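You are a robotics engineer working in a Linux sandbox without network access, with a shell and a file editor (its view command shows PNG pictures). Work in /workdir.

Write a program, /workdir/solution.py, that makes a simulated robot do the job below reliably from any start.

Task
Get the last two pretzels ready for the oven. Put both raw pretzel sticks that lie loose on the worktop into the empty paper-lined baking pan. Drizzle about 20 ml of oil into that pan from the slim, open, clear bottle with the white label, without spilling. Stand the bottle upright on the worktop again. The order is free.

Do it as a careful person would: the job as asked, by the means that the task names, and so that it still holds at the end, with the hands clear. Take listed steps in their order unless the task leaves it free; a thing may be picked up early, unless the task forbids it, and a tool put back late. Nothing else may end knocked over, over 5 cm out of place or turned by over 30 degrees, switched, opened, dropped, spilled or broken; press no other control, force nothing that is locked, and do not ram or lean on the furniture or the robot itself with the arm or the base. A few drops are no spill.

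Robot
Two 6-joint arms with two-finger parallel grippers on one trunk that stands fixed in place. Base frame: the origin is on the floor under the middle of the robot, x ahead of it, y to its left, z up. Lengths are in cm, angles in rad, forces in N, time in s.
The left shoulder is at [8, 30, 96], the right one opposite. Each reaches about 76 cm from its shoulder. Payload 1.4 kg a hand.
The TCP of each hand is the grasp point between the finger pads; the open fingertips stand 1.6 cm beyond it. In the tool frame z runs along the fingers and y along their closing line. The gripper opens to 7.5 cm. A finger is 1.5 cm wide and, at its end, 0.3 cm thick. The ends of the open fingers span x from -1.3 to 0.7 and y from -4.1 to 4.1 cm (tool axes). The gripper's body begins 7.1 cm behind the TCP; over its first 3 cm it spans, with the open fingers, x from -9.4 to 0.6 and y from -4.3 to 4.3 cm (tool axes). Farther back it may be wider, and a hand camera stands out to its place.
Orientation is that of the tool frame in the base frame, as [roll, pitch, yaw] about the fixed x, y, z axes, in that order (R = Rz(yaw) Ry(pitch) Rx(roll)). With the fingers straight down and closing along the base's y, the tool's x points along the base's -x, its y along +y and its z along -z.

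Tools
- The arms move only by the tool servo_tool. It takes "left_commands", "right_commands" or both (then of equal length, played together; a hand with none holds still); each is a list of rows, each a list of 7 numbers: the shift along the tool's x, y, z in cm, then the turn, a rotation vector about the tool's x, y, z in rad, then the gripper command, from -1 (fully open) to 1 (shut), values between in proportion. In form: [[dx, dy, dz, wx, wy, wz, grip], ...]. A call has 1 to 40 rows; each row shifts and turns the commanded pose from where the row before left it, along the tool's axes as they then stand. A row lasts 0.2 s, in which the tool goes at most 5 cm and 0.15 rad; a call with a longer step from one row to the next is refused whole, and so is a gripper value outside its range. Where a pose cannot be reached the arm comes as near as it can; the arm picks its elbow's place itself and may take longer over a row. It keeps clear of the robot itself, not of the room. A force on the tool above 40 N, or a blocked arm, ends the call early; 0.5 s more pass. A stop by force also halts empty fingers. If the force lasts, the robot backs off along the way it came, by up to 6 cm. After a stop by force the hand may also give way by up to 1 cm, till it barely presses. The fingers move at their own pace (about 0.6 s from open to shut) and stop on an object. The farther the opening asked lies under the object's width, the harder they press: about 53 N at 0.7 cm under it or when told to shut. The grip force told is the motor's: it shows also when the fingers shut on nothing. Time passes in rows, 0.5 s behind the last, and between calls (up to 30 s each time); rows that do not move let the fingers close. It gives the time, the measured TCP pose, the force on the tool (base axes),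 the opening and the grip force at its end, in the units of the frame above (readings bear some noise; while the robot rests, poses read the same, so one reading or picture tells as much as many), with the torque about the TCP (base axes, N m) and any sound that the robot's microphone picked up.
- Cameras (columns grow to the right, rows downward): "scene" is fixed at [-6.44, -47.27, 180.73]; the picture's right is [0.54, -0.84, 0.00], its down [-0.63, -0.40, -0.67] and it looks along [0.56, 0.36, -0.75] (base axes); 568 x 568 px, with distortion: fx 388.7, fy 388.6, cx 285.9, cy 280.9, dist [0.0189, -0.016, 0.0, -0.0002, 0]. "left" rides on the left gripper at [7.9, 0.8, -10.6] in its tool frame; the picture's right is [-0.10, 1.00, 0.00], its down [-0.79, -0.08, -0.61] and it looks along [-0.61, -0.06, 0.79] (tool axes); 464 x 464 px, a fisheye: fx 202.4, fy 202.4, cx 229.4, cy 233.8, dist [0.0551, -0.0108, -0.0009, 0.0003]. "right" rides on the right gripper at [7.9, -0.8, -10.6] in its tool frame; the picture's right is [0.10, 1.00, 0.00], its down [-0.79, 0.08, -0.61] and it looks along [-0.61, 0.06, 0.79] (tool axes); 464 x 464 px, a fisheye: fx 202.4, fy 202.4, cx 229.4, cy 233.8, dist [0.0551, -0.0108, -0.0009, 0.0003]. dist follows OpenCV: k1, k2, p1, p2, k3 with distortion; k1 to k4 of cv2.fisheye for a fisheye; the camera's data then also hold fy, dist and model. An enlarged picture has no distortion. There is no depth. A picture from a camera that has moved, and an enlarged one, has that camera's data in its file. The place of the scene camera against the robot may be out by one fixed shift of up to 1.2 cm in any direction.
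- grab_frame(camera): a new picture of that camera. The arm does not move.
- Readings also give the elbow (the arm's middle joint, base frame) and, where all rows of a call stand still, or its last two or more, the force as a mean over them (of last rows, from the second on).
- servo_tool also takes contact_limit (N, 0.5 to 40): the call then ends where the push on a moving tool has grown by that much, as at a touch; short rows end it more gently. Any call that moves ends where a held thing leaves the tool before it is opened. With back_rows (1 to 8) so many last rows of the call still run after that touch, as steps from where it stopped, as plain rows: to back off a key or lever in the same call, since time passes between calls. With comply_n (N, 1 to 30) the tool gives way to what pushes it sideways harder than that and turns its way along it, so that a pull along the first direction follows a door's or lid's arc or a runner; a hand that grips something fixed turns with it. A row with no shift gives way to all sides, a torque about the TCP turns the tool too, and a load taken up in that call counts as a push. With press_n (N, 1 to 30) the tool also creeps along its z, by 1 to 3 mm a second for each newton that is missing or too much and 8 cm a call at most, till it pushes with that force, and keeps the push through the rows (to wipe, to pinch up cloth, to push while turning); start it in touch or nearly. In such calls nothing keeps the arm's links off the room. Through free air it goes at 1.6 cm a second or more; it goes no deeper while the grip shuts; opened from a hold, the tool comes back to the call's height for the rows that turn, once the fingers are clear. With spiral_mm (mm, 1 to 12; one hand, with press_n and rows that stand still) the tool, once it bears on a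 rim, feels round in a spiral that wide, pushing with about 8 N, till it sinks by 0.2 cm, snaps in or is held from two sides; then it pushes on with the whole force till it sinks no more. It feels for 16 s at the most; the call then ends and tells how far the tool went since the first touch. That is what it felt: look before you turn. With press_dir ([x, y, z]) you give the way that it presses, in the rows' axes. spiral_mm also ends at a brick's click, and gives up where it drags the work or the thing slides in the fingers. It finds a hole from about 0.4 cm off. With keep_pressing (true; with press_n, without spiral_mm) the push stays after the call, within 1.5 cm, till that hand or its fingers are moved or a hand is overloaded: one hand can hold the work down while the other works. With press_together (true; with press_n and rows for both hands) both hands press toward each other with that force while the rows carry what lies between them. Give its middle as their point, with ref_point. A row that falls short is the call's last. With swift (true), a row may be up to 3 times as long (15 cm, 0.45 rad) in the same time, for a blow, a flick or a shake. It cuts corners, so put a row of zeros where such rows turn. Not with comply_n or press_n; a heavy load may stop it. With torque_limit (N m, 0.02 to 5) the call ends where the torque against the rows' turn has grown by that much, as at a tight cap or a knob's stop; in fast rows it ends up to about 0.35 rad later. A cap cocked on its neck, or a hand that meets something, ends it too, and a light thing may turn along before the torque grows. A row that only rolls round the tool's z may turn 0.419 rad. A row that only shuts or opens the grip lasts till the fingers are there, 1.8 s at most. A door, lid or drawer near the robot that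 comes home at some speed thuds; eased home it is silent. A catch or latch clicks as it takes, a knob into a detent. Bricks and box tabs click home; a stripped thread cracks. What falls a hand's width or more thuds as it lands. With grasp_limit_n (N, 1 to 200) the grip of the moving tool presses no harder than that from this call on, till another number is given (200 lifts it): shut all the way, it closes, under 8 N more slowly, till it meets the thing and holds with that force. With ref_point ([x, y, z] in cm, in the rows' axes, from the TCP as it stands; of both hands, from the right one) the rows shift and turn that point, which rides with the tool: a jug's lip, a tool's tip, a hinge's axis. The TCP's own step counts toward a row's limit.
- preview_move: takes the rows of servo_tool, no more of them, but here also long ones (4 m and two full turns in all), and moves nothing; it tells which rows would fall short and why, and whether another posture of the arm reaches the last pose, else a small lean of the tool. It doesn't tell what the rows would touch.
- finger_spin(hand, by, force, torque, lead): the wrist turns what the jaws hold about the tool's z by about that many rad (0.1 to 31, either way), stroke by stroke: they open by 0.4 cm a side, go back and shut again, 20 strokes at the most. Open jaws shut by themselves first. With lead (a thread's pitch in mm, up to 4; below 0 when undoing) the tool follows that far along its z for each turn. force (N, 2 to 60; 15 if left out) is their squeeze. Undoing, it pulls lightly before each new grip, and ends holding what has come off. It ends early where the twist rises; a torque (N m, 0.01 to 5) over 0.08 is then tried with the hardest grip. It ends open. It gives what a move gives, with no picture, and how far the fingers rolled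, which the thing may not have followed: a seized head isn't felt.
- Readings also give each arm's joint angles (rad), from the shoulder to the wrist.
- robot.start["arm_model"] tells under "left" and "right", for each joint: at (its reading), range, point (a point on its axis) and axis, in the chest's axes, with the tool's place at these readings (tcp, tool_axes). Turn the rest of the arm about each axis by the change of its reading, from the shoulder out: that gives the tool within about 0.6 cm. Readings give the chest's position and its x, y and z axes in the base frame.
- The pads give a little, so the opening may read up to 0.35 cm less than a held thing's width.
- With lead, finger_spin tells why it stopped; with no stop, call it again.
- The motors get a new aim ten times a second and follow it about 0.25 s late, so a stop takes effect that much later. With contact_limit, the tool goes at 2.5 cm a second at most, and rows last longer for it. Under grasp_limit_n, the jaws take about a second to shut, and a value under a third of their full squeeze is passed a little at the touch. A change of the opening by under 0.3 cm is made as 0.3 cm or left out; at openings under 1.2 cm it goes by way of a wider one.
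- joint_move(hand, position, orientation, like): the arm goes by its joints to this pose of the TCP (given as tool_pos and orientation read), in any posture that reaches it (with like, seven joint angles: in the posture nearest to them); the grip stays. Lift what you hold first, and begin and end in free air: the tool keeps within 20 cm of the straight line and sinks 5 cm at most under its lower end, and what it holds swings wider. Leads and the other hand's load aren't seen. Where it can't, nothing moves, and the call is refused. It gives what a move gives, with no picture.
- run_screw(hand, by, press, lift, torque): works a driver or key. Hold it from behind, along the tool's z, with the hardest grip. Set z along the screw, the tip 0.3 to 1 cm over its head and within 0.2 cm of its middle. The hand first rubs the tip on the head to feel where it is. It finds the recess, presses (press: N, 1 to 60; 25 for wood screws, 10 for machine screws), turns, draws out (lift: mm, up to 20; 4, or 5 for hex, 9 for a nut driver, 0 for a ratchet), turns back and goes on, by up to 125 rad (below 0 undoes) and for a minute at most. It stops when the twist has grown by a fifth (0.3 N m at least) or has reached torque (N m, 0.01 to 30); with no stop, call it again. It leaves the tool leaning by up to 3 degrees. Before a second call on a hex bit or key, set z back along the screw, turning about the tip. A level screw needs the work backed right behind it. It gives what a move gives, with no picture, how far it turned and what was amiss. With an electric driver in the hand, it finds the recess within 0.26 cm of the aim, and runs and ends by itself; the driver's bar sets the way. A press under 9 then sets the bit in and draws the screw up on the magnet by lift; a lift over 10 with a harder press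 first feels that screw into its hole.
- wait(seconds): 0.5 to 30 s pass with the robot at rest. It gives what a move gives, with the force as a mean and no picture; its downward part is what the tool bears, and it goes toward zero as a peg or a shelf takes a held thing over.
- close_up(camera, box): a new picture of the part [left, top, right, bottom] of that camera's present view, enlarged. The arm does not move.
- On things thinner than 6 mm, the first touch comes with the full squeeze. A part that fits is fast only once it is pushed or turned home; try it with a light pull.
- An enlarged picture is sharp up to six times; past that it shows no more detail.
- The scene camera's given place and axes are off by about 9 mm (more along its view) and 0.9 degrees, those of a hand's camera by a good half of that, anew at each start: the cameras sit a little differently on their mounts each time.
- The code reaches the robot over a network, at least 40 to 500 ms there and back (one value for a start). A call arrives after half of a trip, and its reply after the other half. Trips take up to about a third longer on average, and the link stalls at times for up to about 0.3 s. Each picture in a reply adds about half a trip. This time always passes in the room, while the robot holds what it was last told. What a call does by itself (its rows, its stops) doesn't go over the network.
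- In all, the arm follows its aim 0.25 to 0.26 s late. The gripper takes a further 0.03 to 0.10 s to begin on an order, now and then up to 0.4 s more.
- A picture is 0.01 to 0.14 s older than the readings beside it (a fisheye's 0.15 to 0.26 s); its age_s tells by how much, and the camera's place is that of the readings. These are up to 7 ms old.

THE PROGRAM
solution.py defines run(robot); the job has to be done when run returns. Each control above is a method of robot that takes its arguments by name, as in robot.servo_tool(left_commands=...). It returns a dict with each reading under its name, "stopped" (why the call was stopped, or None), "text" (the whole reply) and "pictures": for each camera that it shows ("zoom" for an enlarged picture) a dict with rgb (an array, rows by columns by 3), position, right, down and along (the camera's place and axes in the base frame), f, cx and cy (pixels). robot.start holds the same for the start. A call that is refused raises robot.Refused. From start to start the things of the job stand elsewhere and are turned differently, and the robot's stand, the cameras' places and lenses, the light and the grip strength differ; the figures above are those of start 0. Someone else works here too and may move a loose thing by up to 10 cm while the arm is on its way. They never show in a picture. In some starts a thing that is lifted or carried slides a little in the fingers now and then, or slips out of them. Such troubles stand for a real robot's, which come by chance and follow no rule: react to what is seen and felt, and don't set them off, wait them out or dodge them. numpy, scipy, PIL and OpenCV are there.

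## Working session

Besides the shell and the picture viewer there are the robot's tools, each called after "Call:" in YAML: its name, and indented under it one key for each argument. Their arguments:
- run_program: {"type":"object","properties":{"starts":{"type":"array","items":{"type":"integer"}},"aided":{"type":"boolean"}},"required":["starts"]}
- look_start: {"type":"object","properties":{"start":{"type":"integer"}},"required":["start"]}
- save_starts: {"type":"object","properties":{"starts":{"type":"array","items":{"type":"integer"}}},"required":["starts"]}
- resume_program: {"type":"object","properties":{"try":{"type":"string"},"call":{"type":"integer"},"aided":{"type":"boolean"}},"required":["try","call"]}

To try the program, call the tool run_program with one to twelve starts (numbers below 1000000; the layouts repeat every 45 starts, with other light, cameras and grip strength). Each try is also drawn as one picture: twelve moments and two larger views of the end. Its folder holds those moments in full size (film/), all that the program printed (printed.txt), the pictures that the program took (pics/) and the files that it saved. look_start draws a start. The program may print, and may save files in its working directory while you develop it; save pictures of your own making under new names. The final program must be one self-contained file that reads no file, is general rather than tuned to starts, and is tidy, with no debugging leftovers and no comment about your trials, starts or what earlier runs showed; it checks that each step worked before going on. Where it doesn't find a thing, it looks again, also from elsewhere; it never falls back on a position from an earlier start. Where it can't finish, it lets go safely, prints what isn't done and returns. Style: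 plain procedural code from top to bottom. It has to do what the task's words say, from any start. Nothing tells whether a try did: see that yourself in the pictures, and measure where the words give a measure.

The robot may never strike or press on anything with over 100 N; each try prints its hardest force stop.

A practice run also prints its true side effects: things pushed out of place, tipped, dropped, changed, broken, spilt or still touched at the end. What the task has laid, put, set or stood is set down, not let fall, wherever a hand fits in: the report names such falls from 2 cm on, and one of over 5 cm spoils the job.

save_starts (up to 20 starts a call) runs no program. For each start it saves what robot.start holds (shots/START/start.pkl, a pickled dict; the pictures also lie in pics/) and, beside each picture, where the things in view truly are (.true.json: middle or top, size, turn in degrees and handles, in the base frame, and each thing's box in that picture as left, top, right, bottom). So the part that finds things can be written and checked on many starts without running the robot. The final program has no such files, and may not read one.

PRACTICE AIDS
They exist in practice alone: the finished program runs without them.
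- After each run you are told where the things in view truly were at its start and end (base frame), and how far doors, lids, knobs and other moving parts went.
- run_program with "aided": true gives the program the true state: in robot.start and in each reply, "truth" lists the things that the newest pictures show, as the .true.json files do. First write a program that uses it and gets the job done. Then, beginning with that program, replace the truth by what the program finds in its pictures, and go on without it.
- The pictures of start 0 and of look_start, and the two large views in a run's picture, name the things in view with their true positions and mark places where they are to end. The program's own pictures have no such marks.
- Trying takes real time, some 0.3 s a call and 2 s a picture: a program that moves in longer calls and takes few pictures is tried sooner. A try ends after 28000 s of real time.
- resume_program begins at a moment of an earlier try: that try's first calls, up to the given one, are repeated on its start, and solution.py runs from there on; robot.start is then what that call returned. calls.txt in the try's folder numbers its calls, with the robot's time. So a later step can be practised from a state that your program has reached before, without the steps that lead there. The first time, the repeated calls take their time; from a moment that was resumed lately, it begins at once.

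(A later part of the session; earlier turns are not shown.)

```bash
cd /workdir && python3 dev/tl.py '011_start*' o | grep -v "left the tool\|MOVE\|None\|no loose\|NOTE" | cut -c1-100
```

```text
== 011_start45
155 231.4 oil 177_zoom tilt 66.6 (66) q0.86 roll -2.5 V 95.7
158 234.7 oil 180_zoom tilt 73.8 (73) q0.90 roll -2.5 V 97.2
161 238.0 oil 184_zoom tilt 79.9 (79) q0.87 roll -2.5 V 98.7
164 241.7 oil 187_zoom tilt 69.7 (69) q0.94 roll -2.5 V 95.2
168 250.3 PORTION 94.2 True
170 252.1 oil 193_zoom tilt 70.1 (69) q0.93 roll -2.5 V 90.3
174 261.3 PORTION 95.3 True
176 263.2 oil 199_zoom tilt 69.5 (69) q0.93 roll -2.5 V 80.5
180 271.8 PORTION 95.0 True
182 273.6 oil 205_zoom tilt 70.4 (70) q0.94 roll -2.5 V 75.9
== 011_start46
118 173.2 oil 140_zoom tilt 66.4 (67) q0.60 roll 1.0 V 99.4
121 176.8 oil 144_zoom tilt 73.9 (74) q0.58 roll 1.0 V 100.6
124 180.3 oil 147_zoom tilt 80.2 (80) q0.76 roll 1.5 V 99.7
126 182.7 oil 149_zoom tilt 80.2 (80) q0.77 roll 1.5 V 100.0
130 190.5 PORTION 93.9 True
132 192.4 oil 155_zoom tilt 81.8 (82) q0.77 roll 1.5 V 91.2
136 200.4 PORTION 94.2 True
138 202.3 oil 161_zoom tilt 81.5 (82) q0.77 roll 1.5 V 86.8
142 210.3 PORTION 94.7 True
144 212.2 oil 167_zoom tilt 81.8 (82) q0.72 roll 1.5 V 79.4
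== 011_start48
105 150.8 oil 123_zoom tilt 66.9 (72) q0.89 roll -3.5 V 76.9
108 153.8 oil 127_zoom tilt 73.9 (79) q0.85 roll -3.5 V 69.9
114 160.0 oil 133_zoom tilt 69.6 (75) q0.89 roll -3.5 V 73.6
118 168.1 PORTION 95.5 True
150 210.7 oil 172_zoom tilt 67.2 (65) q0.84 roll 5.0 V 41.0
153 213.7 oil 175_zoom tilt 73.7 (71) q0.88 roll 4.5 V 43.1
156 216.6 oil 179_zoom tilt 79.8 (77) q0.79 roll 4.5 V 47.9
159 219.9 oil 182_zoom tilt 69.9 (67) q0.87 roll 4.5 V 40.8
163 228.3 PORTION 97.9 True
165 230.1 oil 188_zoom tilt 69.9 (67) q0.85 roll 4.5 V 41.2
169 239.2 PORTION 99.6 True
171 241.0 oil 194_zoom tilt 69.1 (66) q0.89 roll 4.5 V 41.1
175 249.7 PORTION 101.4 True
177 251.4 oil 200_zoom tilt 69.6 (67) q0.87 roll 4.5 V 38.1
181 260.3 PORTION 103.3 True
183 262.1 oil 206_zoom tilt 69.6 (67) q0.88 roll 4.5 V 31.9
187 270.9 PORTION 103.9 True
189 272.7 oil 212_zoom tilt 69.1 (66) q0.81 roll 4.5 V 27.4
193 281.9 PORTION 103.8 True
195 283.7 oil 218_zoom tilt 69.5 (67) q0.66 roll 4.5 V 24.3
== 011_start49
107 190.1 oil 130_zoom tilt 66.6 (69) q0.45 roll 0.5 V 85.7
110 194.4 oil 134_zoom tilt 73.3 (76) q0.66 roll 0.5 V 80.6
113 198.6 oil 137_zoom tilt 80.4 (83) q0.82 roll 0.5 V 75.5
116 202.8 oil 140_zoom tilt 75.7 (78) q0.65 roll 1.0 V 77.4
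120 212.6 PORTION 95.2 True
122 214.7 oil 146_zoom tilt 75.4 (78) q0.72 roll 1.0 V 47.5
== 011_start50
145 198.1 oil 165_zoom tilt 67.3 (68) q0.94 roll -8.5 V 94.3
148 201.1 oil 168_zoom tilt 73.7 (75) q0.76 roll -8.5 V 96.8
151 204.2 oil 172_zoom tilt 80.3 (81) q0.66 roll -8.5 V 94.0
154 208.3 oil 175_zoom tilt 69.7 (71) q0.83 roll -9.0 V 92.9
158 216.5 PORTION 94.3 True
160 218.3 oil 181_zoom tilt 70.0 (71) q0.68 roll -9.5 V 75.3
== 011_start51
 97 136.2 oil 115_zoom tilt 66.5 (62) q0.89 roll 11.0 V 76.7
100 139.3 oil 119_zoom tilt 73.8 (69) q0.91 roll -2.5 V 121.7
103 142.3 oil 122_zoom tilt 80.1 (75) q0.86 roll -2.5 V 136.7
106 145.9 oil 126_zoom tilt 69.6 (65) q0.84 roll -2.0 V 112.5
110 153.8 PORTION 93.3 True
112 155.6 oil 133_zoom tilt 69.8 (65) q0.79 roll -2.0 V 112.6
116 164.0 PORTION 94.7 True
118 165.8 oil 140_zoom tilt 70.0 (65) q0.74 roll -2.0 V 112.4
122 174.6 PORTION 96.2 True
124 176.4 oil 147_zoom tilt 69.9 (65) q0.78 roll -2.0 V 112.8
128 185.1 PORTION 97.6 True
130 186.9 oil 154_zoom tilt 70.2 (65) q0.77 roll -2.0 V 113.1
134 196.0 PORTION 99.0 True
136 197.8 oil 161_zoom tilt 69.7 (65) q0.84 roll -2.0 V 109.9
140 206.6 PORTION 100.5 True
142 208.5 oil 167_zoom tilt 70.1 (65) q0.78 roll -2.0 V 95.7
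146 217.5 PORTION 99.4 True
148 219.3 oil 174_zoom tilt 69.0 (65) q0.78 roll -2.0 V 90.0
== 011_start52
 97 142.6 oil 114_zoom tilt 67.0 (66) q0.77 roll -2.5 V 103.9
100 145.7 oil 118_zoom tilt 75.7 (72) q0.76 roll -1.0 V 90.8
103 149.6 oil 121_zoom tilt 80.5 (77) q0.67 roll -0.5 V 92.3
106 153.1 oil 125_zoom tilt 69.2 (66) q0.70 roll -0.5 V 85.2
110 161.5 PORTION 94.8 True
112 163.3 oil 132_zoom tilt 69.5 (66) q0.69 roll 0.0 V 83.9
116 171.9 PORTION 96.3 True
118 173.8 oil 139_zoom tilt 69.2 (66) q0.69 roll 0.0 V 83.6
122 182.6 PORTION 97.8 True
124 184.4 oil 146_zoom tilt 69.8 (66) q0.76 roll 0.0 V 76.5
128 193.0 PORTION 98.5 True
130 194.8 oil 153_zoom tilt 70.0 (67) q0.72 roll 0.0 V 66.2
134 203.4 PORTION 97.4 True
136 205.2 oil 159_zoom tilt 69.7 (66) q0.68 roll 0.0 V 65.9
140 213.9 PORTION 98.3 True
142 215.8 oil 165_zoom tilt 69.8 (66) q0.80 roll 0.0 V 63.7
== 011_start53
 90 166.0 oil 111_zoom tilt 67.2 (67) q0.84 roll -0.5 V 90.4
 93 170.8 oil 115_zoom tilt 73.7 (74) q0.90 roll -1.0 V 94.0
 96 175.1 oil 118_zoom tilt 80.4 (80) q0.75 roll -0.5 V 94.7
 99 179.7 oil 122_zoom tilt 69.6 (70) q0.85 roll -0.5 V 90.5
103 189.9 PORTION 94.5 True
105 192.1 oil 129_zoom tilt 69.3 (69) q0.86 roll -0.5 V 87.4
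109 202.9 PORTION 96.0 True
111 205.1 oil 136_zoom tilt 70.0 (71) q0.86 roll -1.0 V 71.1
== 011_start54
 92 134.6 oil 110_zoom tilt 66.8 (66) q0.85 roll 14.0 V 57.5
 95 137.9 oil 114_zoom tilt 73.6 (73) q0.72 roll -5.0 V 104.6
 98 141.2 oil 117_zoom tilt 79.9 (79) q0.63 roll -5.0 V 110.0
101 144.8 oil 121_zoom tilt 70.0 (69) q0.49 roll -5.0 V 100.5
105 153.4 PORTION 93.9 True
107 155.2 oil 128_zoom tilt 69.8 (69) q0.55 roll -5.5 V 101.6
111 164.0 PORTION 95.3 True
113 165.9 oil 135_zoom tilt 69.8 (69) q0.71 roll -5.5 V 93.5
117 174.7 PORTION 95.7 True
119 176.6 oil 142_zoom tilt 69.6 (69) q0.72 roll -5.0 V 84.6
123 185.3 PORTION 95.5 True
125 187.2 oil 149_zoom tilt 69.7 (69) q0.72 roll -5.5 V 84.4
129 196.2 PORTION 95.8 True
131 198.1 oil 156_zoom tilt 69.4 (69) q0.71 roll -5.0 V 81.4
== 011_start64
155 229.7 oil 179_zoom tilt 80.7 (77) q0.46 roll -1.5 V 123.1
157 232.3 oil 181_zoom tilt 80.7 (77) q0.45 roll -1.5 V 123.0
161 239.2 PORTION 92.7 True
169 248.3 oil 194_zoom tilt 72.9 (68) q0.44 roll -1.0 V 121.3
173 255.5 PORTION 94.2 True
206 302.2 oil 233_zoom tilt 65.4 (67) q0.57 roll -1.5 V 88.7
212 308.9 oil 239_zoom tilt 79.9 (81) q0.52 roll -1.5 V 85.1
223 320.5 oil 251_zoom tilt 80.0 (81) q0.49 roll -1.5 V 85.0
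227 328.2 PORTION 94.8 True
229 330.0 oil 257_zoom tilt 69.4 (71) q0.43 roll -1.5 V 70.7
```

```bash
cd /workdir && wc -l src/*.py && cat mk.sh && cat src/a_geo.py
```

```text
  224 src/a_geo.py
  183 src/b_vis.py
  202 src/c_bot.py
  187 src/d_plan.py
  113 src/e_move.py
  483 src/f_job.py
 1392 total
#!/bin/bash
cd /workdir
if [ "$1" = final ]; then cat src/*.py > solution.py; else cat src/*.py dev/wrap.py $1 > solution.py; fi
python3 -m py_compile solution.py && wc -l solution.py
"""Lay two raw pretzel sticks in the lined pan, drizzle 20 ml of oil into it, stand the bottle back.

Lengths are in cm, angles in rad, volumes in ml. A pose is a 4 x 4 matrix in the base frame.
"""
from types import SimpleNamespace

import cv2
import numpy as np
from scipy.spatial.transform import Rotation

UP = np.array([0.0, 0.0, 1.0])
DEG = np.pi / 180

# The things of the job
WORKTOP = 91.8
OIL_WANTED = 20.0
PAPER_HALF = np.array([20.0, 13.5])
PAN_FLOOR_HALF = np.array([17.5, 12.0])
PAPER_EDGE = WORKTOP + 2.0
STICK_HALF = 7.8
STICK_MIDDLE = WORKTOP + 1.3
BOTTLE_RADIUS, BOTTLE_HEIGHT = 3.12, 20.7
LABEL_LOW, LABEL_HIGH = 1.87, 10.4
BORE_AT, BORE = [0.1, 0.62, 12.9, 18.8, 20.7], [2.58, 2.97, 2.97, 1.05, 1.05]

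# The arms: swing, shoulder, elbow, wrist pitch, wrist yaw, roll
SIDE = {"left": 1, "right": -1}
UPPER_ARM, FOREARM, WRIST_LINK, ELBOW_OFFSET = 26.4, 25.23, 7.35, 0.24
WRIST_TO_TCP = np.array([4.43, 0.0, 16.78])
JOINT_LOW = np.array([-2.5, -1.536, 0.3, -1.536, -1.536, -2.06])
JOINT_HIGH = np.array([2.5, 2.06, 3.054, 1.536, 1.536, 2.06])
FULL_OPENING = 7.5

# The ways of working
VIEWS = np.array([(15, -10), (0, -35), (35, 10), (-15, -55), (55, -20)]) * DEG
STICK_LIFT, STICK_DROP = 10.0, 0.8
ASTRIDE, BESIDE, PINCHED, RELEASED = 5.4, 3.4, 1.25, 4.2
DOUGH_GRIP, BOTTLE_GRIP = 4, 30
STAND_OFF, BOTTLE_LIFT = 12.0, 5.5
GAUGE_TILTS, MOST_TILT = np.array([68, 74, 80]) * DEG, 104 * DEG
ROLLS = np.arange(-14, 14.1, 0.5) * DEG
PORTION_TIME = 3.0


# ---------------------------------------------------------------- geometry

def length(v):
    return np.linalg.norm(v, axis=-1)


def unit(v):
    return v / length(v)[..., None]


def dot(a, b):
    return (a * b).sum(-1)


def along(amount, direction):
    return np.asarray(amount, float)[..., None] * direction


def heading(angle):
    return np.stack([np.cos(angle), np.sin(angle), np.zeros_like(angle)], -1)


def bearing(v):
    return np.arctan2(v[..., 1], v[..., 0])


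def wrapped(angle, period=2 * np.pi):
    return (angle + period / 2) % period - period / 2


def combinations(*ranges):
    return [a.ravel() for a in np.meshgrid(*ranges, indexing="ij")]


def turn(vector):
    """Rotation matrices for rotation vectors."""
    return Rotation.from_rotvec(vector.reshape(-1, 3)).as_matrix().reshape(vector.shape + (3,))


def turn_between(a, b):
    """The rotation vector, in the axes of pose a, that leads to pose b."""
    return Rotation.from_matrix(a[:3, :3].T @ b[:3, :3]).as_rotvec()


def pose(place, axes):
    result = np.zeros(np.broadcast_shapes(place.shape[:-1], axes.shape[:-2]) + (4, 4))
    result[..., :3, :3], result[..., :3, 3], result[..., 3, 3] = axes, place, 1
    return result


def shifted(poses, shift):
    return pose(poses[..., :3, 3] + shift, poses[..., :3, :3])


def carried(poses, points):
    """Where points that ride with the poses lie in the base frame."""
    return poses[..., None, :3, 3] + np.asarray(points, float) @ np.swapaxes(poses[..., :3, :3], -1, -2)


def pointing(azimuth, dip):
    """Tool axes with the fingers dipped below the horizon and closing level."""
    azimuth, dip = np.broadcast_arrays(azimuth, dip)
    z = along(np.cos(dip), heading(azimuth)) - along(np.sin(dip), UP)
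    y = heading(azimuth + np.pi / 2)
    return np.stack([np.cross(y, z), y, z], -1)


def in_pan_axes(pan, points):
    return (points - pan[:3, 3]) @ pan[:3, :2]


# ---------------------------------------------------------------- the arms

def arm_base(hand):
    return np.array([6.0, 30.0 * SIDE[hand], 96.0])


def within_reach(points, spare=0):
    return np.minimum(*(length(points - arm_base(hand)) for hand in SIDE)) < 72 + spare


def joints(hand, poses):
    """Joint angles for tool poses; NaN where a pose is out of reach."""
    wrist = poses[..., :3, 3] - poses[..., :3, :3] @ WRIST_TO_TCP - arm_base(hand)
    x, z = poses[..., :3, 0], poses[..., :3, 2]
    swing = bearing(wrist)
    out = heading(swing)
    yaw = np.arcsin(np.clip(dot(z, np.cross(UP, out)), -1, 1))
    slope = np.arctan2(dot(z, out), z[..., 2]) % (2 * np.pi)
    far = length(wrist[..., :2]) - 2 - WRIST_LINK * np.sin(slope)
    high = wrist[..., 2] - WRIST_LINK * np.cos(slope)
    cosine = (far ** 2 + high ** 2 - UPPER_ARM ** 2 - FOREARM ** 2) / (2 * UPPER_ARM * FOREARM)
    bend = np.arccos(np.where(np.abs(cosine) < 1, cosine, np.nan))
    shoulder = np.arctan2(far, high) - np.arctan2(FOREARM * np.sin(bend), UPPER_ARM + FOREARM * cosine)
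    elbow = bend + ELBOW_OFFSET
    unrolled = along(np.cos(slope), out) - along(np.sin(slope), UP)
    roll = np.arctan2(dot(np.cross(unrolled, x), z), dot(unrolled, x))
    return np.stack([swing, shoulder, elbow, slope - shoulder - elbow, yaw, roll], -1)


def skeleton(hand, angles):
    """Elbow, end of the forearm, wrist and tool pose for joint angles."""
    swing, shoulder, bend, pitch, yaw, roll = np.moveaxis(angles, -1, 0)
    out = heading(swing)

    def link(slope):
        return along(np.sin(slope), out) + along(np.cos(slope), UP)

    slope = shoulder + bend + pitch
    elbow = arm_base(hand) + 2 * out + UPPER_ARM * link(shoulder)
    forearm = elbow + FOREARM * link(shoulder + bend - ELBOW_OFFSET)
    wrist = forearm + WRIST_LINK * link(slope)
    z = along(np.cos(yaw), link(slope)) + along(np.sin(yaw), np.cross(UP, out))
    unrolled = link(slope + np.pi / 2)
    x = along(np.cos(roll), unrolled) + along(np.sin(roll), np.cross(z, unrolled))
    axes = np.stack([x, np.cross(z, x), z], -1)
    return elbow, forearm, wrist, pose(wrist + axes @ WRIST_TO_TCP, axes)


def body_balls(hand, poses):
    """Centres and radii of balls that cover the hand camera, the gripper's body and the arm."""
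    elbow, forearm, wrist, _ = skeleton(hand, joints(hand, poses))
    corners = [[x, y, z] for x in (-9.4, 0.6) for y in (-4.3, 4.3) for z in (-7.1, -10.1)]
    on_hand = carried(poses, [[7.9, 0.8 * SIDE[hand], -10.6], [-4.4, 0, -12]] + corners)
    on_arm = np.stack([wrist, forearm, (2 * forearm + elbow) / 3, (forearm + 2 * elbow) / 3], -2)
    return np.concatenate([on_hand, on_arm], -2), np.array([1.8, 3.6] + [0.4] * 8 + [5, 5, 3.5, 3.5])


def post_gap(points, foot, height):
    """Distance of points from an upright line."""
    return length(points - foot - along(np.clip(points[..., 2] - foot[2], 0, height), UP))


def fits(hand, poses, pan=None, bottle=None, slack=0.1):
    """Whether the arm reaches each pose, clear of the worktop, itself, the pan and the bottle."""
    angles = joints(hand, poses)
    good = ((angles > JOINT_LOW + slack) & (angles < JOINT_HIGH - slack)).all(-1)
    balls, radii = body_balls(hand, poses)
    ground = WORKTOP + 1.0
    if pan is not None:
        over = (np.abs(in_pan_axes(pan, balls)) < PAPER_HALF + radii[:, None] + 2).all(-1)
        ground = np.where(over, PAPER_EDGE + 1.8, ground)
    good &= (balls[..., 2] - radii > ground).all(-1)
    good &= (post_gap(balls[..., :11, :], arm_base(hand), 6) - radii[:11] > 6).all(-1)
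    if bottle is not None:
        good &= (post_gap(balls, bottle, BOTTLE_HEIGHT - 3) - radii > BOTTLE_RADIUS + 3).all(-1)
        good &= post_gap(poses[..., :3, 3], bottle, BOTTLE_HEIGHT - 3) > BOTTLE_RADIUS + 5
    return good


def eased(count):
    return (1 - np.cos(np.pi * np.arange(1, count + 1) / count)) / 2


def timed(curve, step=4.0, twist=0.12):
    """One pose a row along curve(0..1), starting and ending softly."""
    coarse = curve(np.linspace(0, 1, 21))
    pace = max(max(length(b[:3, 3] - a[:3, 3]) / step, length(turn_between(a, b)) / twist)
               for a, b in zip(coarse, coarse[1:]))
    return curve(eased(max(1, int(np.ceil(32 * pace)))))


def straight(a, b, step=4.0):
    shift, twist = b[:3, 3] - a[:3, 3], turn_between(a, b)
    return timed(lambda s: pose(a[:3, 3] + along(s, shift), a[:3, :3] @ turn(along(s, twist))), step)


def swung(hand, a, b):
    """The way from a to b on which all joints turn evenly."""
    first, last = joints(hand, a), joints(hand, b)
    if np.isnan(first + last).any():
        return straight(a, b)
    return timed(lambda s: skeleton(hand, first + along(s, last - first))[3])


def lookout(hand, azimuth):
    """A high, drawn-in pose from which the hand camera overlooks the worktop."""
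    return pose(arm_base(hand) + 22 * heading(azimuth) + 23.5 * UP, pointing(azimuth, 40 * DEG))
```

```bash
cd /workdir && cat src/b_vis.py
```

```text
# ---------------------------------------------------------------- pictures

def camera_pose(picture):
    axes = np.column_stack([picture["right"], picture["down"], picture["along"]])
    return pose(np.asarray(picture["position"], float), axes)


def project(picture, points):
    """Pixels of base frame points, and whether they fall within the picture."""
    camera = camera_pose(picture)
    x, y, z = np.moveaxis((points - camera[:3, 3]) @ camera[:3, :3], -1, 0)
    k = picture.get("dist")
    if picture.get("model") == "fisheye":
        radius = np.hypot(x, y) + 1e-9
        angle = np.arctan2(radius, z)
        scale = angle * np.polyval([k[3], k[2], k[1], k[0], 1], angle ** 2) / radius
        x, y, seen = x * scale, y * scale, angle < 1.03
    else:
        x, y = x / np.maximum(z, 1e-3), y / np.maximum(z, 1e-3)
        square = x * x + y * y
        seen = (z > 0) & (square < 2)
        if k is not None:
            scale = np.polyval([k[4], k[1], k[0], 1], np.minimum(square, 2))
            x, y = x * scale, y * scale
    pixels = np.stack([picture["f"] * x + picture["cx"], picture.get("fy", picture["f"]) * y + picture["cy"]], -1)
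    return pixels, seen & (pixels > 1).all(-1) & (pixels < np.array(picture["rgb"].shape[1::-1]) - 2).all(-1)


def sample(picture, image, points):
    """The image's values at a table of base frame points, and whether they are in view."""
    pixels, seen = project(picture, points)
    return cv2.remap(image, np.clip(pixels, -1, 4000).astype(np.float32), None, cv2.INTER_LINEAR), seen


def log_colours(picture, blur, erase=0):
    """Log colours, so that differences don't depend on the light; dark print up to erase px is removed."""
    image = np.log(picture["rgb"].astype(np.float32) + 12)
    if erase > 1:
        image = cv2.morphologyEx(image, cv2.MORPH_CLOSE, disc(erase))
    return cv2.GaussianBlur(image, (0, 0), blur)


def disc(size):
    return cv2.getStructuringElement(cv2.MORPH_ELLIPSE, (int(size) | 1,) * 2)


def yellow(colours):
    return (colours[..., 0] + colours[..., 1]) / 2 - colours[..., 2]


def pink(colours):
    """Sets the paper apart from the worktop, in warm light as in cold."""
    return colours[..., 0] - 1.6 * colours[..., 1] + 0.6 * colours[..., 2]


def ground_grid(height, cell):
    x, y = np.meshgrid(np.arange(15, 95, cell), np.arange(-85, 85, cell), indexing="ij")
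    return np.dstack([x, y, np.full_like(x, height)])


def worktop_white(picture, image):
    """The log colour of the pale surfaces around the robot."""
    colours, seen = sample(picture, image, ground_grid(WORKTOP, 2.0)[5:-8])
    colours = colours[seen] if seen.sum() > 20 else image.reshape(-1, 3)
    return np.median(colours[colours[:, 2] >= np.percentile(colours[:, 2], 65)], axis=0)


def search(score, mean, spread, rounds=8, count=300):
    """Climb to the best score by drawing ever closer around the best guesses."""
    random = np.random.default_rng(0)
    mean, cover = np.array(mean, float), np.diag(np.square(spread))
    for _ in range(rounds):
        guesses = random.multivariate_normal(mean, cover, count)
        guesses[0] = mean
        best = guesses[np.argsort(-score(guesses))[:count // 10]]
        cover = 0.25 * cover + 0.375 * ((best - mean).T @ (best - mean) / len(best) + np.cov(best.T))
        mean = best.mean(0)
    return mean, float(score(mean[None])[0])


# ---------------------------------------------------------------- finding the pan

def paper_outline(inset):
    """Points along the paper's four sides, in the pan's axes."""
    (a, b), s, t = PAPER_HALF - inset, np.linspace(-17, 17, 10), np.linspace(-10.5, 10.5, 10)
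    return np.array([[u, v, 0] for v in (-b, b) for u in s] + [[u, v, 0] for u in (-a, a) for v in t])


def paper_layers(picture):
    """How pink each pixel is, whether it is pale, and whether it may show paper or worktop at all."""
    image = log_colours(picture, 1.5)
    colours = image - worktop_white(picture, image)
    lit = colours.mean(-1) > -0.6
    tint = np.where(lit, np.maximum(yellow(colours), -0.03), 2).astype(np.float32)
    dough = (cv2.morphologyEx(tint, cv2.MORPH_TOPHAT, np.ones((81, 81))) > 0.11) & (tint < 0.45)
    free = cv2.dilate(dough.astype(np.uint8), disc(5)) == 0
    pale = lit & free & (np.abs(yellow(colours)) < 0.27) & (np.abs(pink(colours)) < 0.11)
    return np.dstack([np.clip(pink(colours), -0.1, 0.1), pale, free]).astype(np.float32)


def paper_score(picture, layers, poses, gap):
    """How well sheets at these poses match an evenly pink patch: in all, and side by side."""
    u, v = combinations(np.linspace(-15, 15, 5), np.linspace(-9, 9, 4))
    face, seen = sample(picture, layers, carried(poses, np.column_stack([u, v, 0 * u])))
    weight = face[..., 1] * seen + 1e-3
    tint = np.average(face[..., 0], 1, weight)[:, None]
    uneven = np.average(np.abs(face[..., 0] - tint), 1, weight)
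    foreign = ((face[..., 2] - face[..., 1]) * seen).mean(1)
    (inner, seen_in), (outer, seen_out) = (sample(picture, layers, carried(poses, paper_outline(g))) for g in (gap, -gap))
    paper_in, paper_out = (s[..., 1] * (1 + np.tanh((s[..., 0] - tint + 0.016) / 0.012)) / 2 for s in (inner, outer))
    border = paper_in * (outer[..., 1] - paper_out + 0.4 * (outer[..., 2] - outer[..., 1])) * seen_in * seen_out
    wrong = (inner[..., 1] - paper_in) * seen_in + paper_out * seen_out
    sides = (border - 0.4 * wrong).reshape(len(poses), 4, -1).mean(-1)
    return sides.mean(1) - 0.25 * foreign - 8 * uneven, sides


def find_pan(picture, near=None):
    """The pan's pose (x along its length) and how sure that is, from 0 to 1."""
    layers = paper_layers(picture)
    x, y, yaw = combinations(np.arange(32, 76, 2.5), np.arange(-55, 56, 2.5), np.arange(0, 180, 9) * DEG)
    if near is not None:
        close = (np.hypot(x - near[0, 3], y - near[1, 3]) < 15) & (np.abs(wrapped(yaw - bearing(near[:3, 0]), np.pi)) < 0.6)
        x, y, yaw = x[close], y[close], yaw[close]
    eye = camera_pose(picture)[:3, 3]
    sway = 3 * DEG if picture.get("model") == "fisheye" else 0.7 * DEG

    def placed(g):
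        """Sheets at x, y, yaw, as they appear to a camera that is out of level."""
        out_of_level = turn(np.column_stack([g[:, 3], g[:, 4], 0 * g[:, 0]]))
        middle = np.column_stack([g[:, 0], g[:, 1], np.full(len(g), PAPER_EDGE)]) - eye
        return pose(eye + (out_of_level @ middle[..., None])[..., 0], out_of_level @ turn(along(g[:, 2], UP)))

    def score(g, gap):
        return paper_score(picture, layers, placed(g), gap)[0] - 0.01 * dot(g[:, 3:], g[:, 3:]) / sway ** 2

    guesses = np.column_stack([x, y, yaw, 0 * x, 0 * x])
    scores, fits_found = score(guesses, 3.0), []
    for _ in range(3):
        guess = guesses[scores.argmax()]
        scores[(length(guesses[:, :2] - guess[:2]) < 12) & (np.abs(wrapped(yaw - guess[2], np.pi)) < 0.6)] = -9
        fits_found.append(search(lambda g: score(g, 2.2), guess, [4, 4, 0.1, sway, sway], 7, 200))
    guess, _ = max(fits_found, key=lambda fit: fit[1])
    guess, _ = search(lambda g: score(g, 1.2), guess, [1.5, 1.5, 0.03, sway / 2, sway / 2], 6, 200)
    sure, sides = paper_score(picture, layers, placed(guess[None]), 1.8)
    pinned = min(sides[0, :2].max(), sides[0, 2:].max()) > 0.25
    return pose(np.array([guess[0], guess[1], WORKTOP]), turn(guess[2] * UP)), max(float(sure[0]), 0) * pinned


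# ---------------------------------------------------------------- finding the sticks

def find_sticks(picture):
    """Dough-coloured rods on the worktop, the likeliest first."""
    cell = 0.4
    image = log_colours(picture, 0.7)
    grid = ground_grid(STICK_MIDDLE, cell)
    colours, seen = sample(picture, image, grid)
    colours = cv2.GaussianBlur(colours - worktop_white(picture, image).astype(np.float32), (0, 0), 0.8)
    lit = seen & (colours.mean(-1) > -0.8)
    tint = np.where(lit, yellow(colours), 2).astype(np.float32)
    excess = np.where(lit, tint - cv2.morphologyEx(tint, cv2.MORPH_OPEN, disc(9 / cell)), 0)
    hue = (colours[..., 0] - colours[..., 1]) / np.maximum(colours[..., 1] - colours[..., 2], 0.01)
    dough = (excess > 0.11) & (tint < 0.85) & (hue < 0.75)
    dough = cv2.morphologyEx(dough.astype(np.uint8), cv2.MORPH_OPEN, disc(1.2 / cell))
    count, labels, stats, _ = cv2.connectedComponentsWithStats(dough)
    sticks = []
    for label in range(1, count):
        if not 15 < stats[label, cv2.CC_STAT_AREA] * cell ** 2 < 110:
            continue
        blob = labels == label
        points = grid[blob]
        direction = np.linalg.eigh(np.cov(points.T))[1][:, -1]
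        run = points @ direction
        ends = np.percentile(run, [0.5, 99.5])
        span = ends[1] - ends[0]
        width = len(points) * cell ** 2 / span
        odd = (((span - 2 * STICK_HALF) / 3) ** 2 + ((width - 2.9) / 1.2) ** 2
               + ((np.median(excess[blob]) - 0.19) / 0.055) ** 2 + ((np.median(hue[blob]) - 0.38) / 0.12) ** 2)
        waist = np.abs(run - ends.mean()) < 2.5
        if odd < 12 and waist.any():
            sticks.append(SimpleNamespace(middle=points[waist].mean(0), angle=bearing(direction), odd=odd))
    return sorted(sticks, key=lambda stick: stick.odd)
```

```bash
cd /workdir && cat src/c_bot.py
```

```text
# ---------------------------------------------------------------- finding the bottle

def above_fingers(picture, points):
    """Whether points lie in the part of a picture that the camera's own gripper leaves free."""
    if picture["camera"] == "scene":
        return np.ones(points.shape[:-1], bool)
    ray = points - picture["position"]
    return ray @ picture["down"] < -0.12 * (ray @ picture["along"])


def bottle_cues(picture, image, foot, axis, gap):
    """Matches of the label's lower edge, its upper edge, the bottle's sides and the oil's lower edge."""
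    toward = picture["position"] - foot
    toward = toward - along(dot(toward, axis), axis)
    bulge = 1 / np.sqrt(1 - np.minimum(BOTTLE_RADIUS / length(toward), 0.7) ** 2)
    front = unit(toward)
    side = np.cross(axis, front)

    def at(ahead, aside, height, scale=1.0):
        ahead, aside, height = np.broadcast_arrays(ahead, aside, height)
        points = (foot[:, None] + along(ahead, front[:, None]) + along(aside, along(scale, side)[:, None])
                  + along(height, axis[:, None]))
        colours, seen = sample(picture, image, points)
        return colours, seen & above_fingers(picture, points)

    def match(step, seen):
        return (np.tanh(step) * seen).sum(1) / np.maximum(seen.sum(1), seen.shape[1] / 2)

    def across_ring(radius, height):
        around = np.linspace(-1.15, 1.15, 15)
        (upper, seen), (lower, _) = (at(radius * np.cos(around), radius * np.sin(around), height + s) for s in (gap, -gap))
        return upper - lower, seen

    sign, height = combinations([-1.0, 1.0], np.linspace(0.9, 10.0, 20))
    flank = [at(0.0, sign * (BOTTLE_RADIUS + s * gap), height, bulge) for s in (-1, 1, -3, 3)]
    step = flank[0][0] - flank[1][0]
    if gap < 0.25:
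        step = 1.5 * step - 0.5 * (flank[2][0] - flank[3][0])
    low, seen_low = across_ring(BOTTLE_RADIUS, LABEL_LOW)
    high, seen_high = across_ring(BOTTLE_RADIUS, LABEL_HIGH)
    oil, seen_oil = across_ring(BORE[0], BORE_AT[0])
    return np.column_stack([match(np.minimum(low[..., 2], -1.5 * yellow(low)) / 0.4, seen_low),
                            match(-high.mean(-1) / 0.15, seen_high),
                            match((np.abs(step).max(-1) + np.abs(step[..., 0] - step[..., 2])) / 0.2, flank[1][1]),
                            match(yellow(oil) / 0.3, seen_oil)])


def fit_bottle(picture, foot, axis, gaps, weights=(1, 0.4, 1.5, 0.5), lean=0.04):
    """Foot, axis and match of the bottle, searched ever more finely around a guess."""
    sight = unit(foot - picture["position"])
    side = unit(np.cross(axis, sight))
    shifts = np.array([sight, side, np.cross(sight, side)])
    leans = np.array([np.cross(side, axis), side])
    per_cm = picture["f"] / length(foot - picture["position"])

    def placed(g):
        tilted = unit(axis + g[:, 3:] @ leans)
        return foot + g[:, :3] @ shifts + 2 * (axis - tilted), tilted

    def score(g):
        cues = bottle_cues(picture, image, *placed(g), gap)
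        return np.average(cues, axis=1, weights=weights) - 0.004 * dot(g[:, 3:], g[:, 3:]) / lean ** 2

    guess = np.zeros(5)
    for gap in np.maximum(gaps, 1 / per_cm):
        image = log_colours(picture, max(0.6, 0.5 * gap * per_cm), 0.2 * per_cm)
        guess, match = search(score, guess, [3 * gap, 1.5 * gap, 1.5 * gap, lean, lean / 2], 7, 200)
    foot, axis = placed(guess[None])
    return foot[0], axis[0], match


def find_bottles(picture, near=None):
    """Foot, axis and match of upright bottles with a white label over a band of oil, the likeliest first."""
    eye = picture["position"]
    image = log_colours(picture, 1.0)
    colours = image - worktop_white(picture, image).astype(np.float32)
    grid = ground_grid(WORKTOP, 0.7)
    front = along(BOTTLE_RADIUS, heading(bearing(eye - grid)))
    band, seen = sample(picture, colours, grid + front + UP)
    label, _ = sample(picture, colours, grid + front + 2.8 * UP)
    amber = (yellow(band) - yellow(label)) * seen * (label.mean(-1) > -0.7) * (np.abs(yellow(label)) < 0.25)
    amber *= within_reach(grid, 8) if near is None else length(grid - near) < 16
    feet = grid.reshape(-1, 3)[np.argsort(-amber.ravel())[:min(600, (amber > 0.15).sum())]]
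    if not len(feet):
        return []
    feet = np.concatenate([eye + scale * (feet - eye) for scale in (0.87, 1.0, 1.15)])
    cues = bottle_cues(picture, image, feet, np.tile(UP, (len(feet), 1)), 0.6)
    scores = np.average(cues, axis=1, weights=(1, 0.4, 1, 0.8))
    found = []
    while len(found) < 3 and scores.max() > 0.25:
        foot = feet[scores.argmax()]
        found.append(fit_bottle(picture, foot, UP, (0.5, 0.2, 0.08)))
        scores[length(np.cross(feet - eye, unit(foot - eye))) < 4] = 0
    return sorted(found, key=lambda fit: -fit[2])


def on_worktop(picture, foot):
    """The place on the worktop that has this point's bearing and distance from the camera."""
    eye = picture["position"]
    reach = np.sqrt(max(length(foot - eye) ** 2 - (eye[2] - WORKTOP) ** 2, 0))
    return np.append(eye[:2], WORKTOP) + reach * heading(bearing(foot - eye))


def mount_error(picture, tool):
    """Where the fully open fingers appear against where they are, in tool axes, and the match."""
    image = log_colours(picture, 0.7)
    s = np.linspace(0, 1, 8)[:, None]
    inner = (1 - s) * [-1.3, 3.75, 0.4] + s * [-3.6, 3.75, -2.6]
    outer = (1 - s) * [0.65, 4.84, -2.1] + s * [0.65, 5.85, -4.4]
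    tip = (1 - s[::2]) * [0.65, 4.25, 0.0] + s[::2] * [0.65, 4.7, -1.7]
    edge = np.concatenate([inner, outer, tip])
    outward = np.array([[0, -1, 0]] * 8 + [[0, 1, 0]] * 12)
    edge, outward = (np.concatenate([a, a * [1, -1, 1]]) for a in (edge, outward))

    def score(shift, gap):
        beside, finger = (sample(picture, image, carried(tool, edge + shift[:, None] + d * outward))[0] for d in (gap, -gap))
        return np.tanh((beside - finger).max(-1) / 0.5).mean(1) - 0.01 * dot(shift, shift)

    shift, _ = search(lambda g: score(g, 0.25), np.zeros(3), [0.5] * 3, 5, 200)
    return search(lambda g: score(g, 0.08), shift, [0.2] * 3, 5, 200)


# ---------------------------------------------------------------- gauging the oil

def volume_below(tilt, level):
    """What the tilted bottle holds below a level, which is counted from the middle of its foot."""
    height = np.linspace(BORE_AT[0], BOTTLE_HEIGHT, 300)
    radius = np.interp(height, BORE_AT, BORE)
    depth = np.clip((level - height * np.cos(tilt)) / (radius * np.sin(tilt)), -1, 1)
    return float((radius ** 2 * (np.arccos(-depth) + depth * np.sqrt(1 - depth ** 2))).mean() * np.ptp(height))


def solve(rising, low, high):
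    """Where a rising function passes zero."""
    for _ in range(30):
        middle = (low + high) / 2
        low, high = (middle, high) if rising(middle) < 0 else (low, middle)
    return middle


def shore(axis, up, level, height, share):
    """Points of the oil's surface at a height of the bottle and a share of its width, from -1 to 1."""
    upright = up @ axis
    across = up - along(upright, axis)
    rise = (level - height * upright) / length(across)
    half = np.sqrt(np.maximum(np.interp(height, BORE_AT, BORE) ** 2 - rise ** 2, 0))
    return along(height, axis) + along(rise, unit(across)) + along(share * half, np.cross(axis, unit(across)))


def near_shore(picture, foot, axis):
    """Where, from the foot, a pale line parts the olive surface from the amber oil at the near wall; and the match."""
    image = log_colours(picture, 0.7)
    tint = yellow(image) - np.median(yellow(image)[image[..., 2] > np.percentile(image[..., 2], 70)])
    layers = np.dstack([image[..., 2] - tint, tint, image[..., 0] - image[..., 1]])
    near = np.sign((picture["position"] - foot) @ np.cross(axis, UP))
    level, slope = combinations(np.arange(-1.2, 2.3, 0.0125), np.arange(-0.08, 0.081, 0.02))
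    height = np.linspace(0.45, 1.55, 23)
    line = level[:, None] + slope[:, None] * (height - 1)
    above, on, below, deep = (sample(picture, layers, foot + shore(axis, UP, line + d, height, near))[0]
                              for d in (0.06, 0, -0.06, -0.25))
    pale = np.tanh((on - np.maximum(above, below))[..., 0] / 0.15)
    redder = np.tanh((below - above)[..., 2] / 0.1)
    amber = np.clip(np.minimum(below, deep)[..., 1] / 0.25, 0, 1)
    scores = ((pale + redder) * amber).mean(1) / 2
    weights = np.exp((scores - scores.max()) / 0.03) * (np.abs(level - level[scores.argmax()]) < 0.1)
    return shore(axis, UP, np.average(level, weights=weights), 1.0, near), scores.max()


def far_shore(picture, foot, axis, point):
    """For each of the ROLLS of the oil's surface about its near shore: the match of its edge on the bottom."""
    image = log_colours(picture, 0.8)
    layers = np.dstack([image[..., 2], yellow(image)])
    up = (turn(along(ROLLS, axis)) @ UP)[:, None]
    dry, just_dry, just_wet, deep = (
        sample(picture, layers, foot + shore(axis, up, up @ point + d, BORE_AT[0], np.linspace(-0.9, 0.9, 24)))[0]
        for d in (0.15, 0.05, -0.05, -0.4))
    return (np.tanh((just_dry - just_wet)[..., 0] / 0.25) + 0.6 * np.tanh((deep - dry)[..., 1] / 0.3)).mean(1) / 1.6


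def label_print(picture, bottle):
    """The fine detail on the near side of the label, by which any sliding in the fingers shows."""
    image = log_colours(picture, 1.0)[..., 2]
    around, height = np.meshgrid(np.pi + np.linspace(-0.7, 0.7, 100), LABEL_LOW + np.linspace(-0.06, 3.0, 90))
    points = carried(bottle, BOTTLE_RADIUS * heading(around) + along(height, UP))
    return sample(picture, image - cv2.GaussianBlur(image, (0, 0), 4), points)[0].ravel()


def head_of(volume, tilt):
    """How far the oil stands above the lip."""
    level = solve(lambda guess: volume_below(tilt, guess) - volume, -10, 20)
    return level - BOTTLE_HEIGHT * np.cos(tilt) + BORE[-1] * np.sin(tilt)


def outflow(volume, tilt):
    """What runs over the lip in the time of one portion."""
    head = head_of(volume, tilt)
    fall = (head - head_of(volume - 10, tilt)) / 10
    poured = 0.0
    for _ in range(30):
        poured += 13 * max(0, head - fall * poured - 0.27) ** 2.2 * PORTION_TIME / 30
    return poured
```

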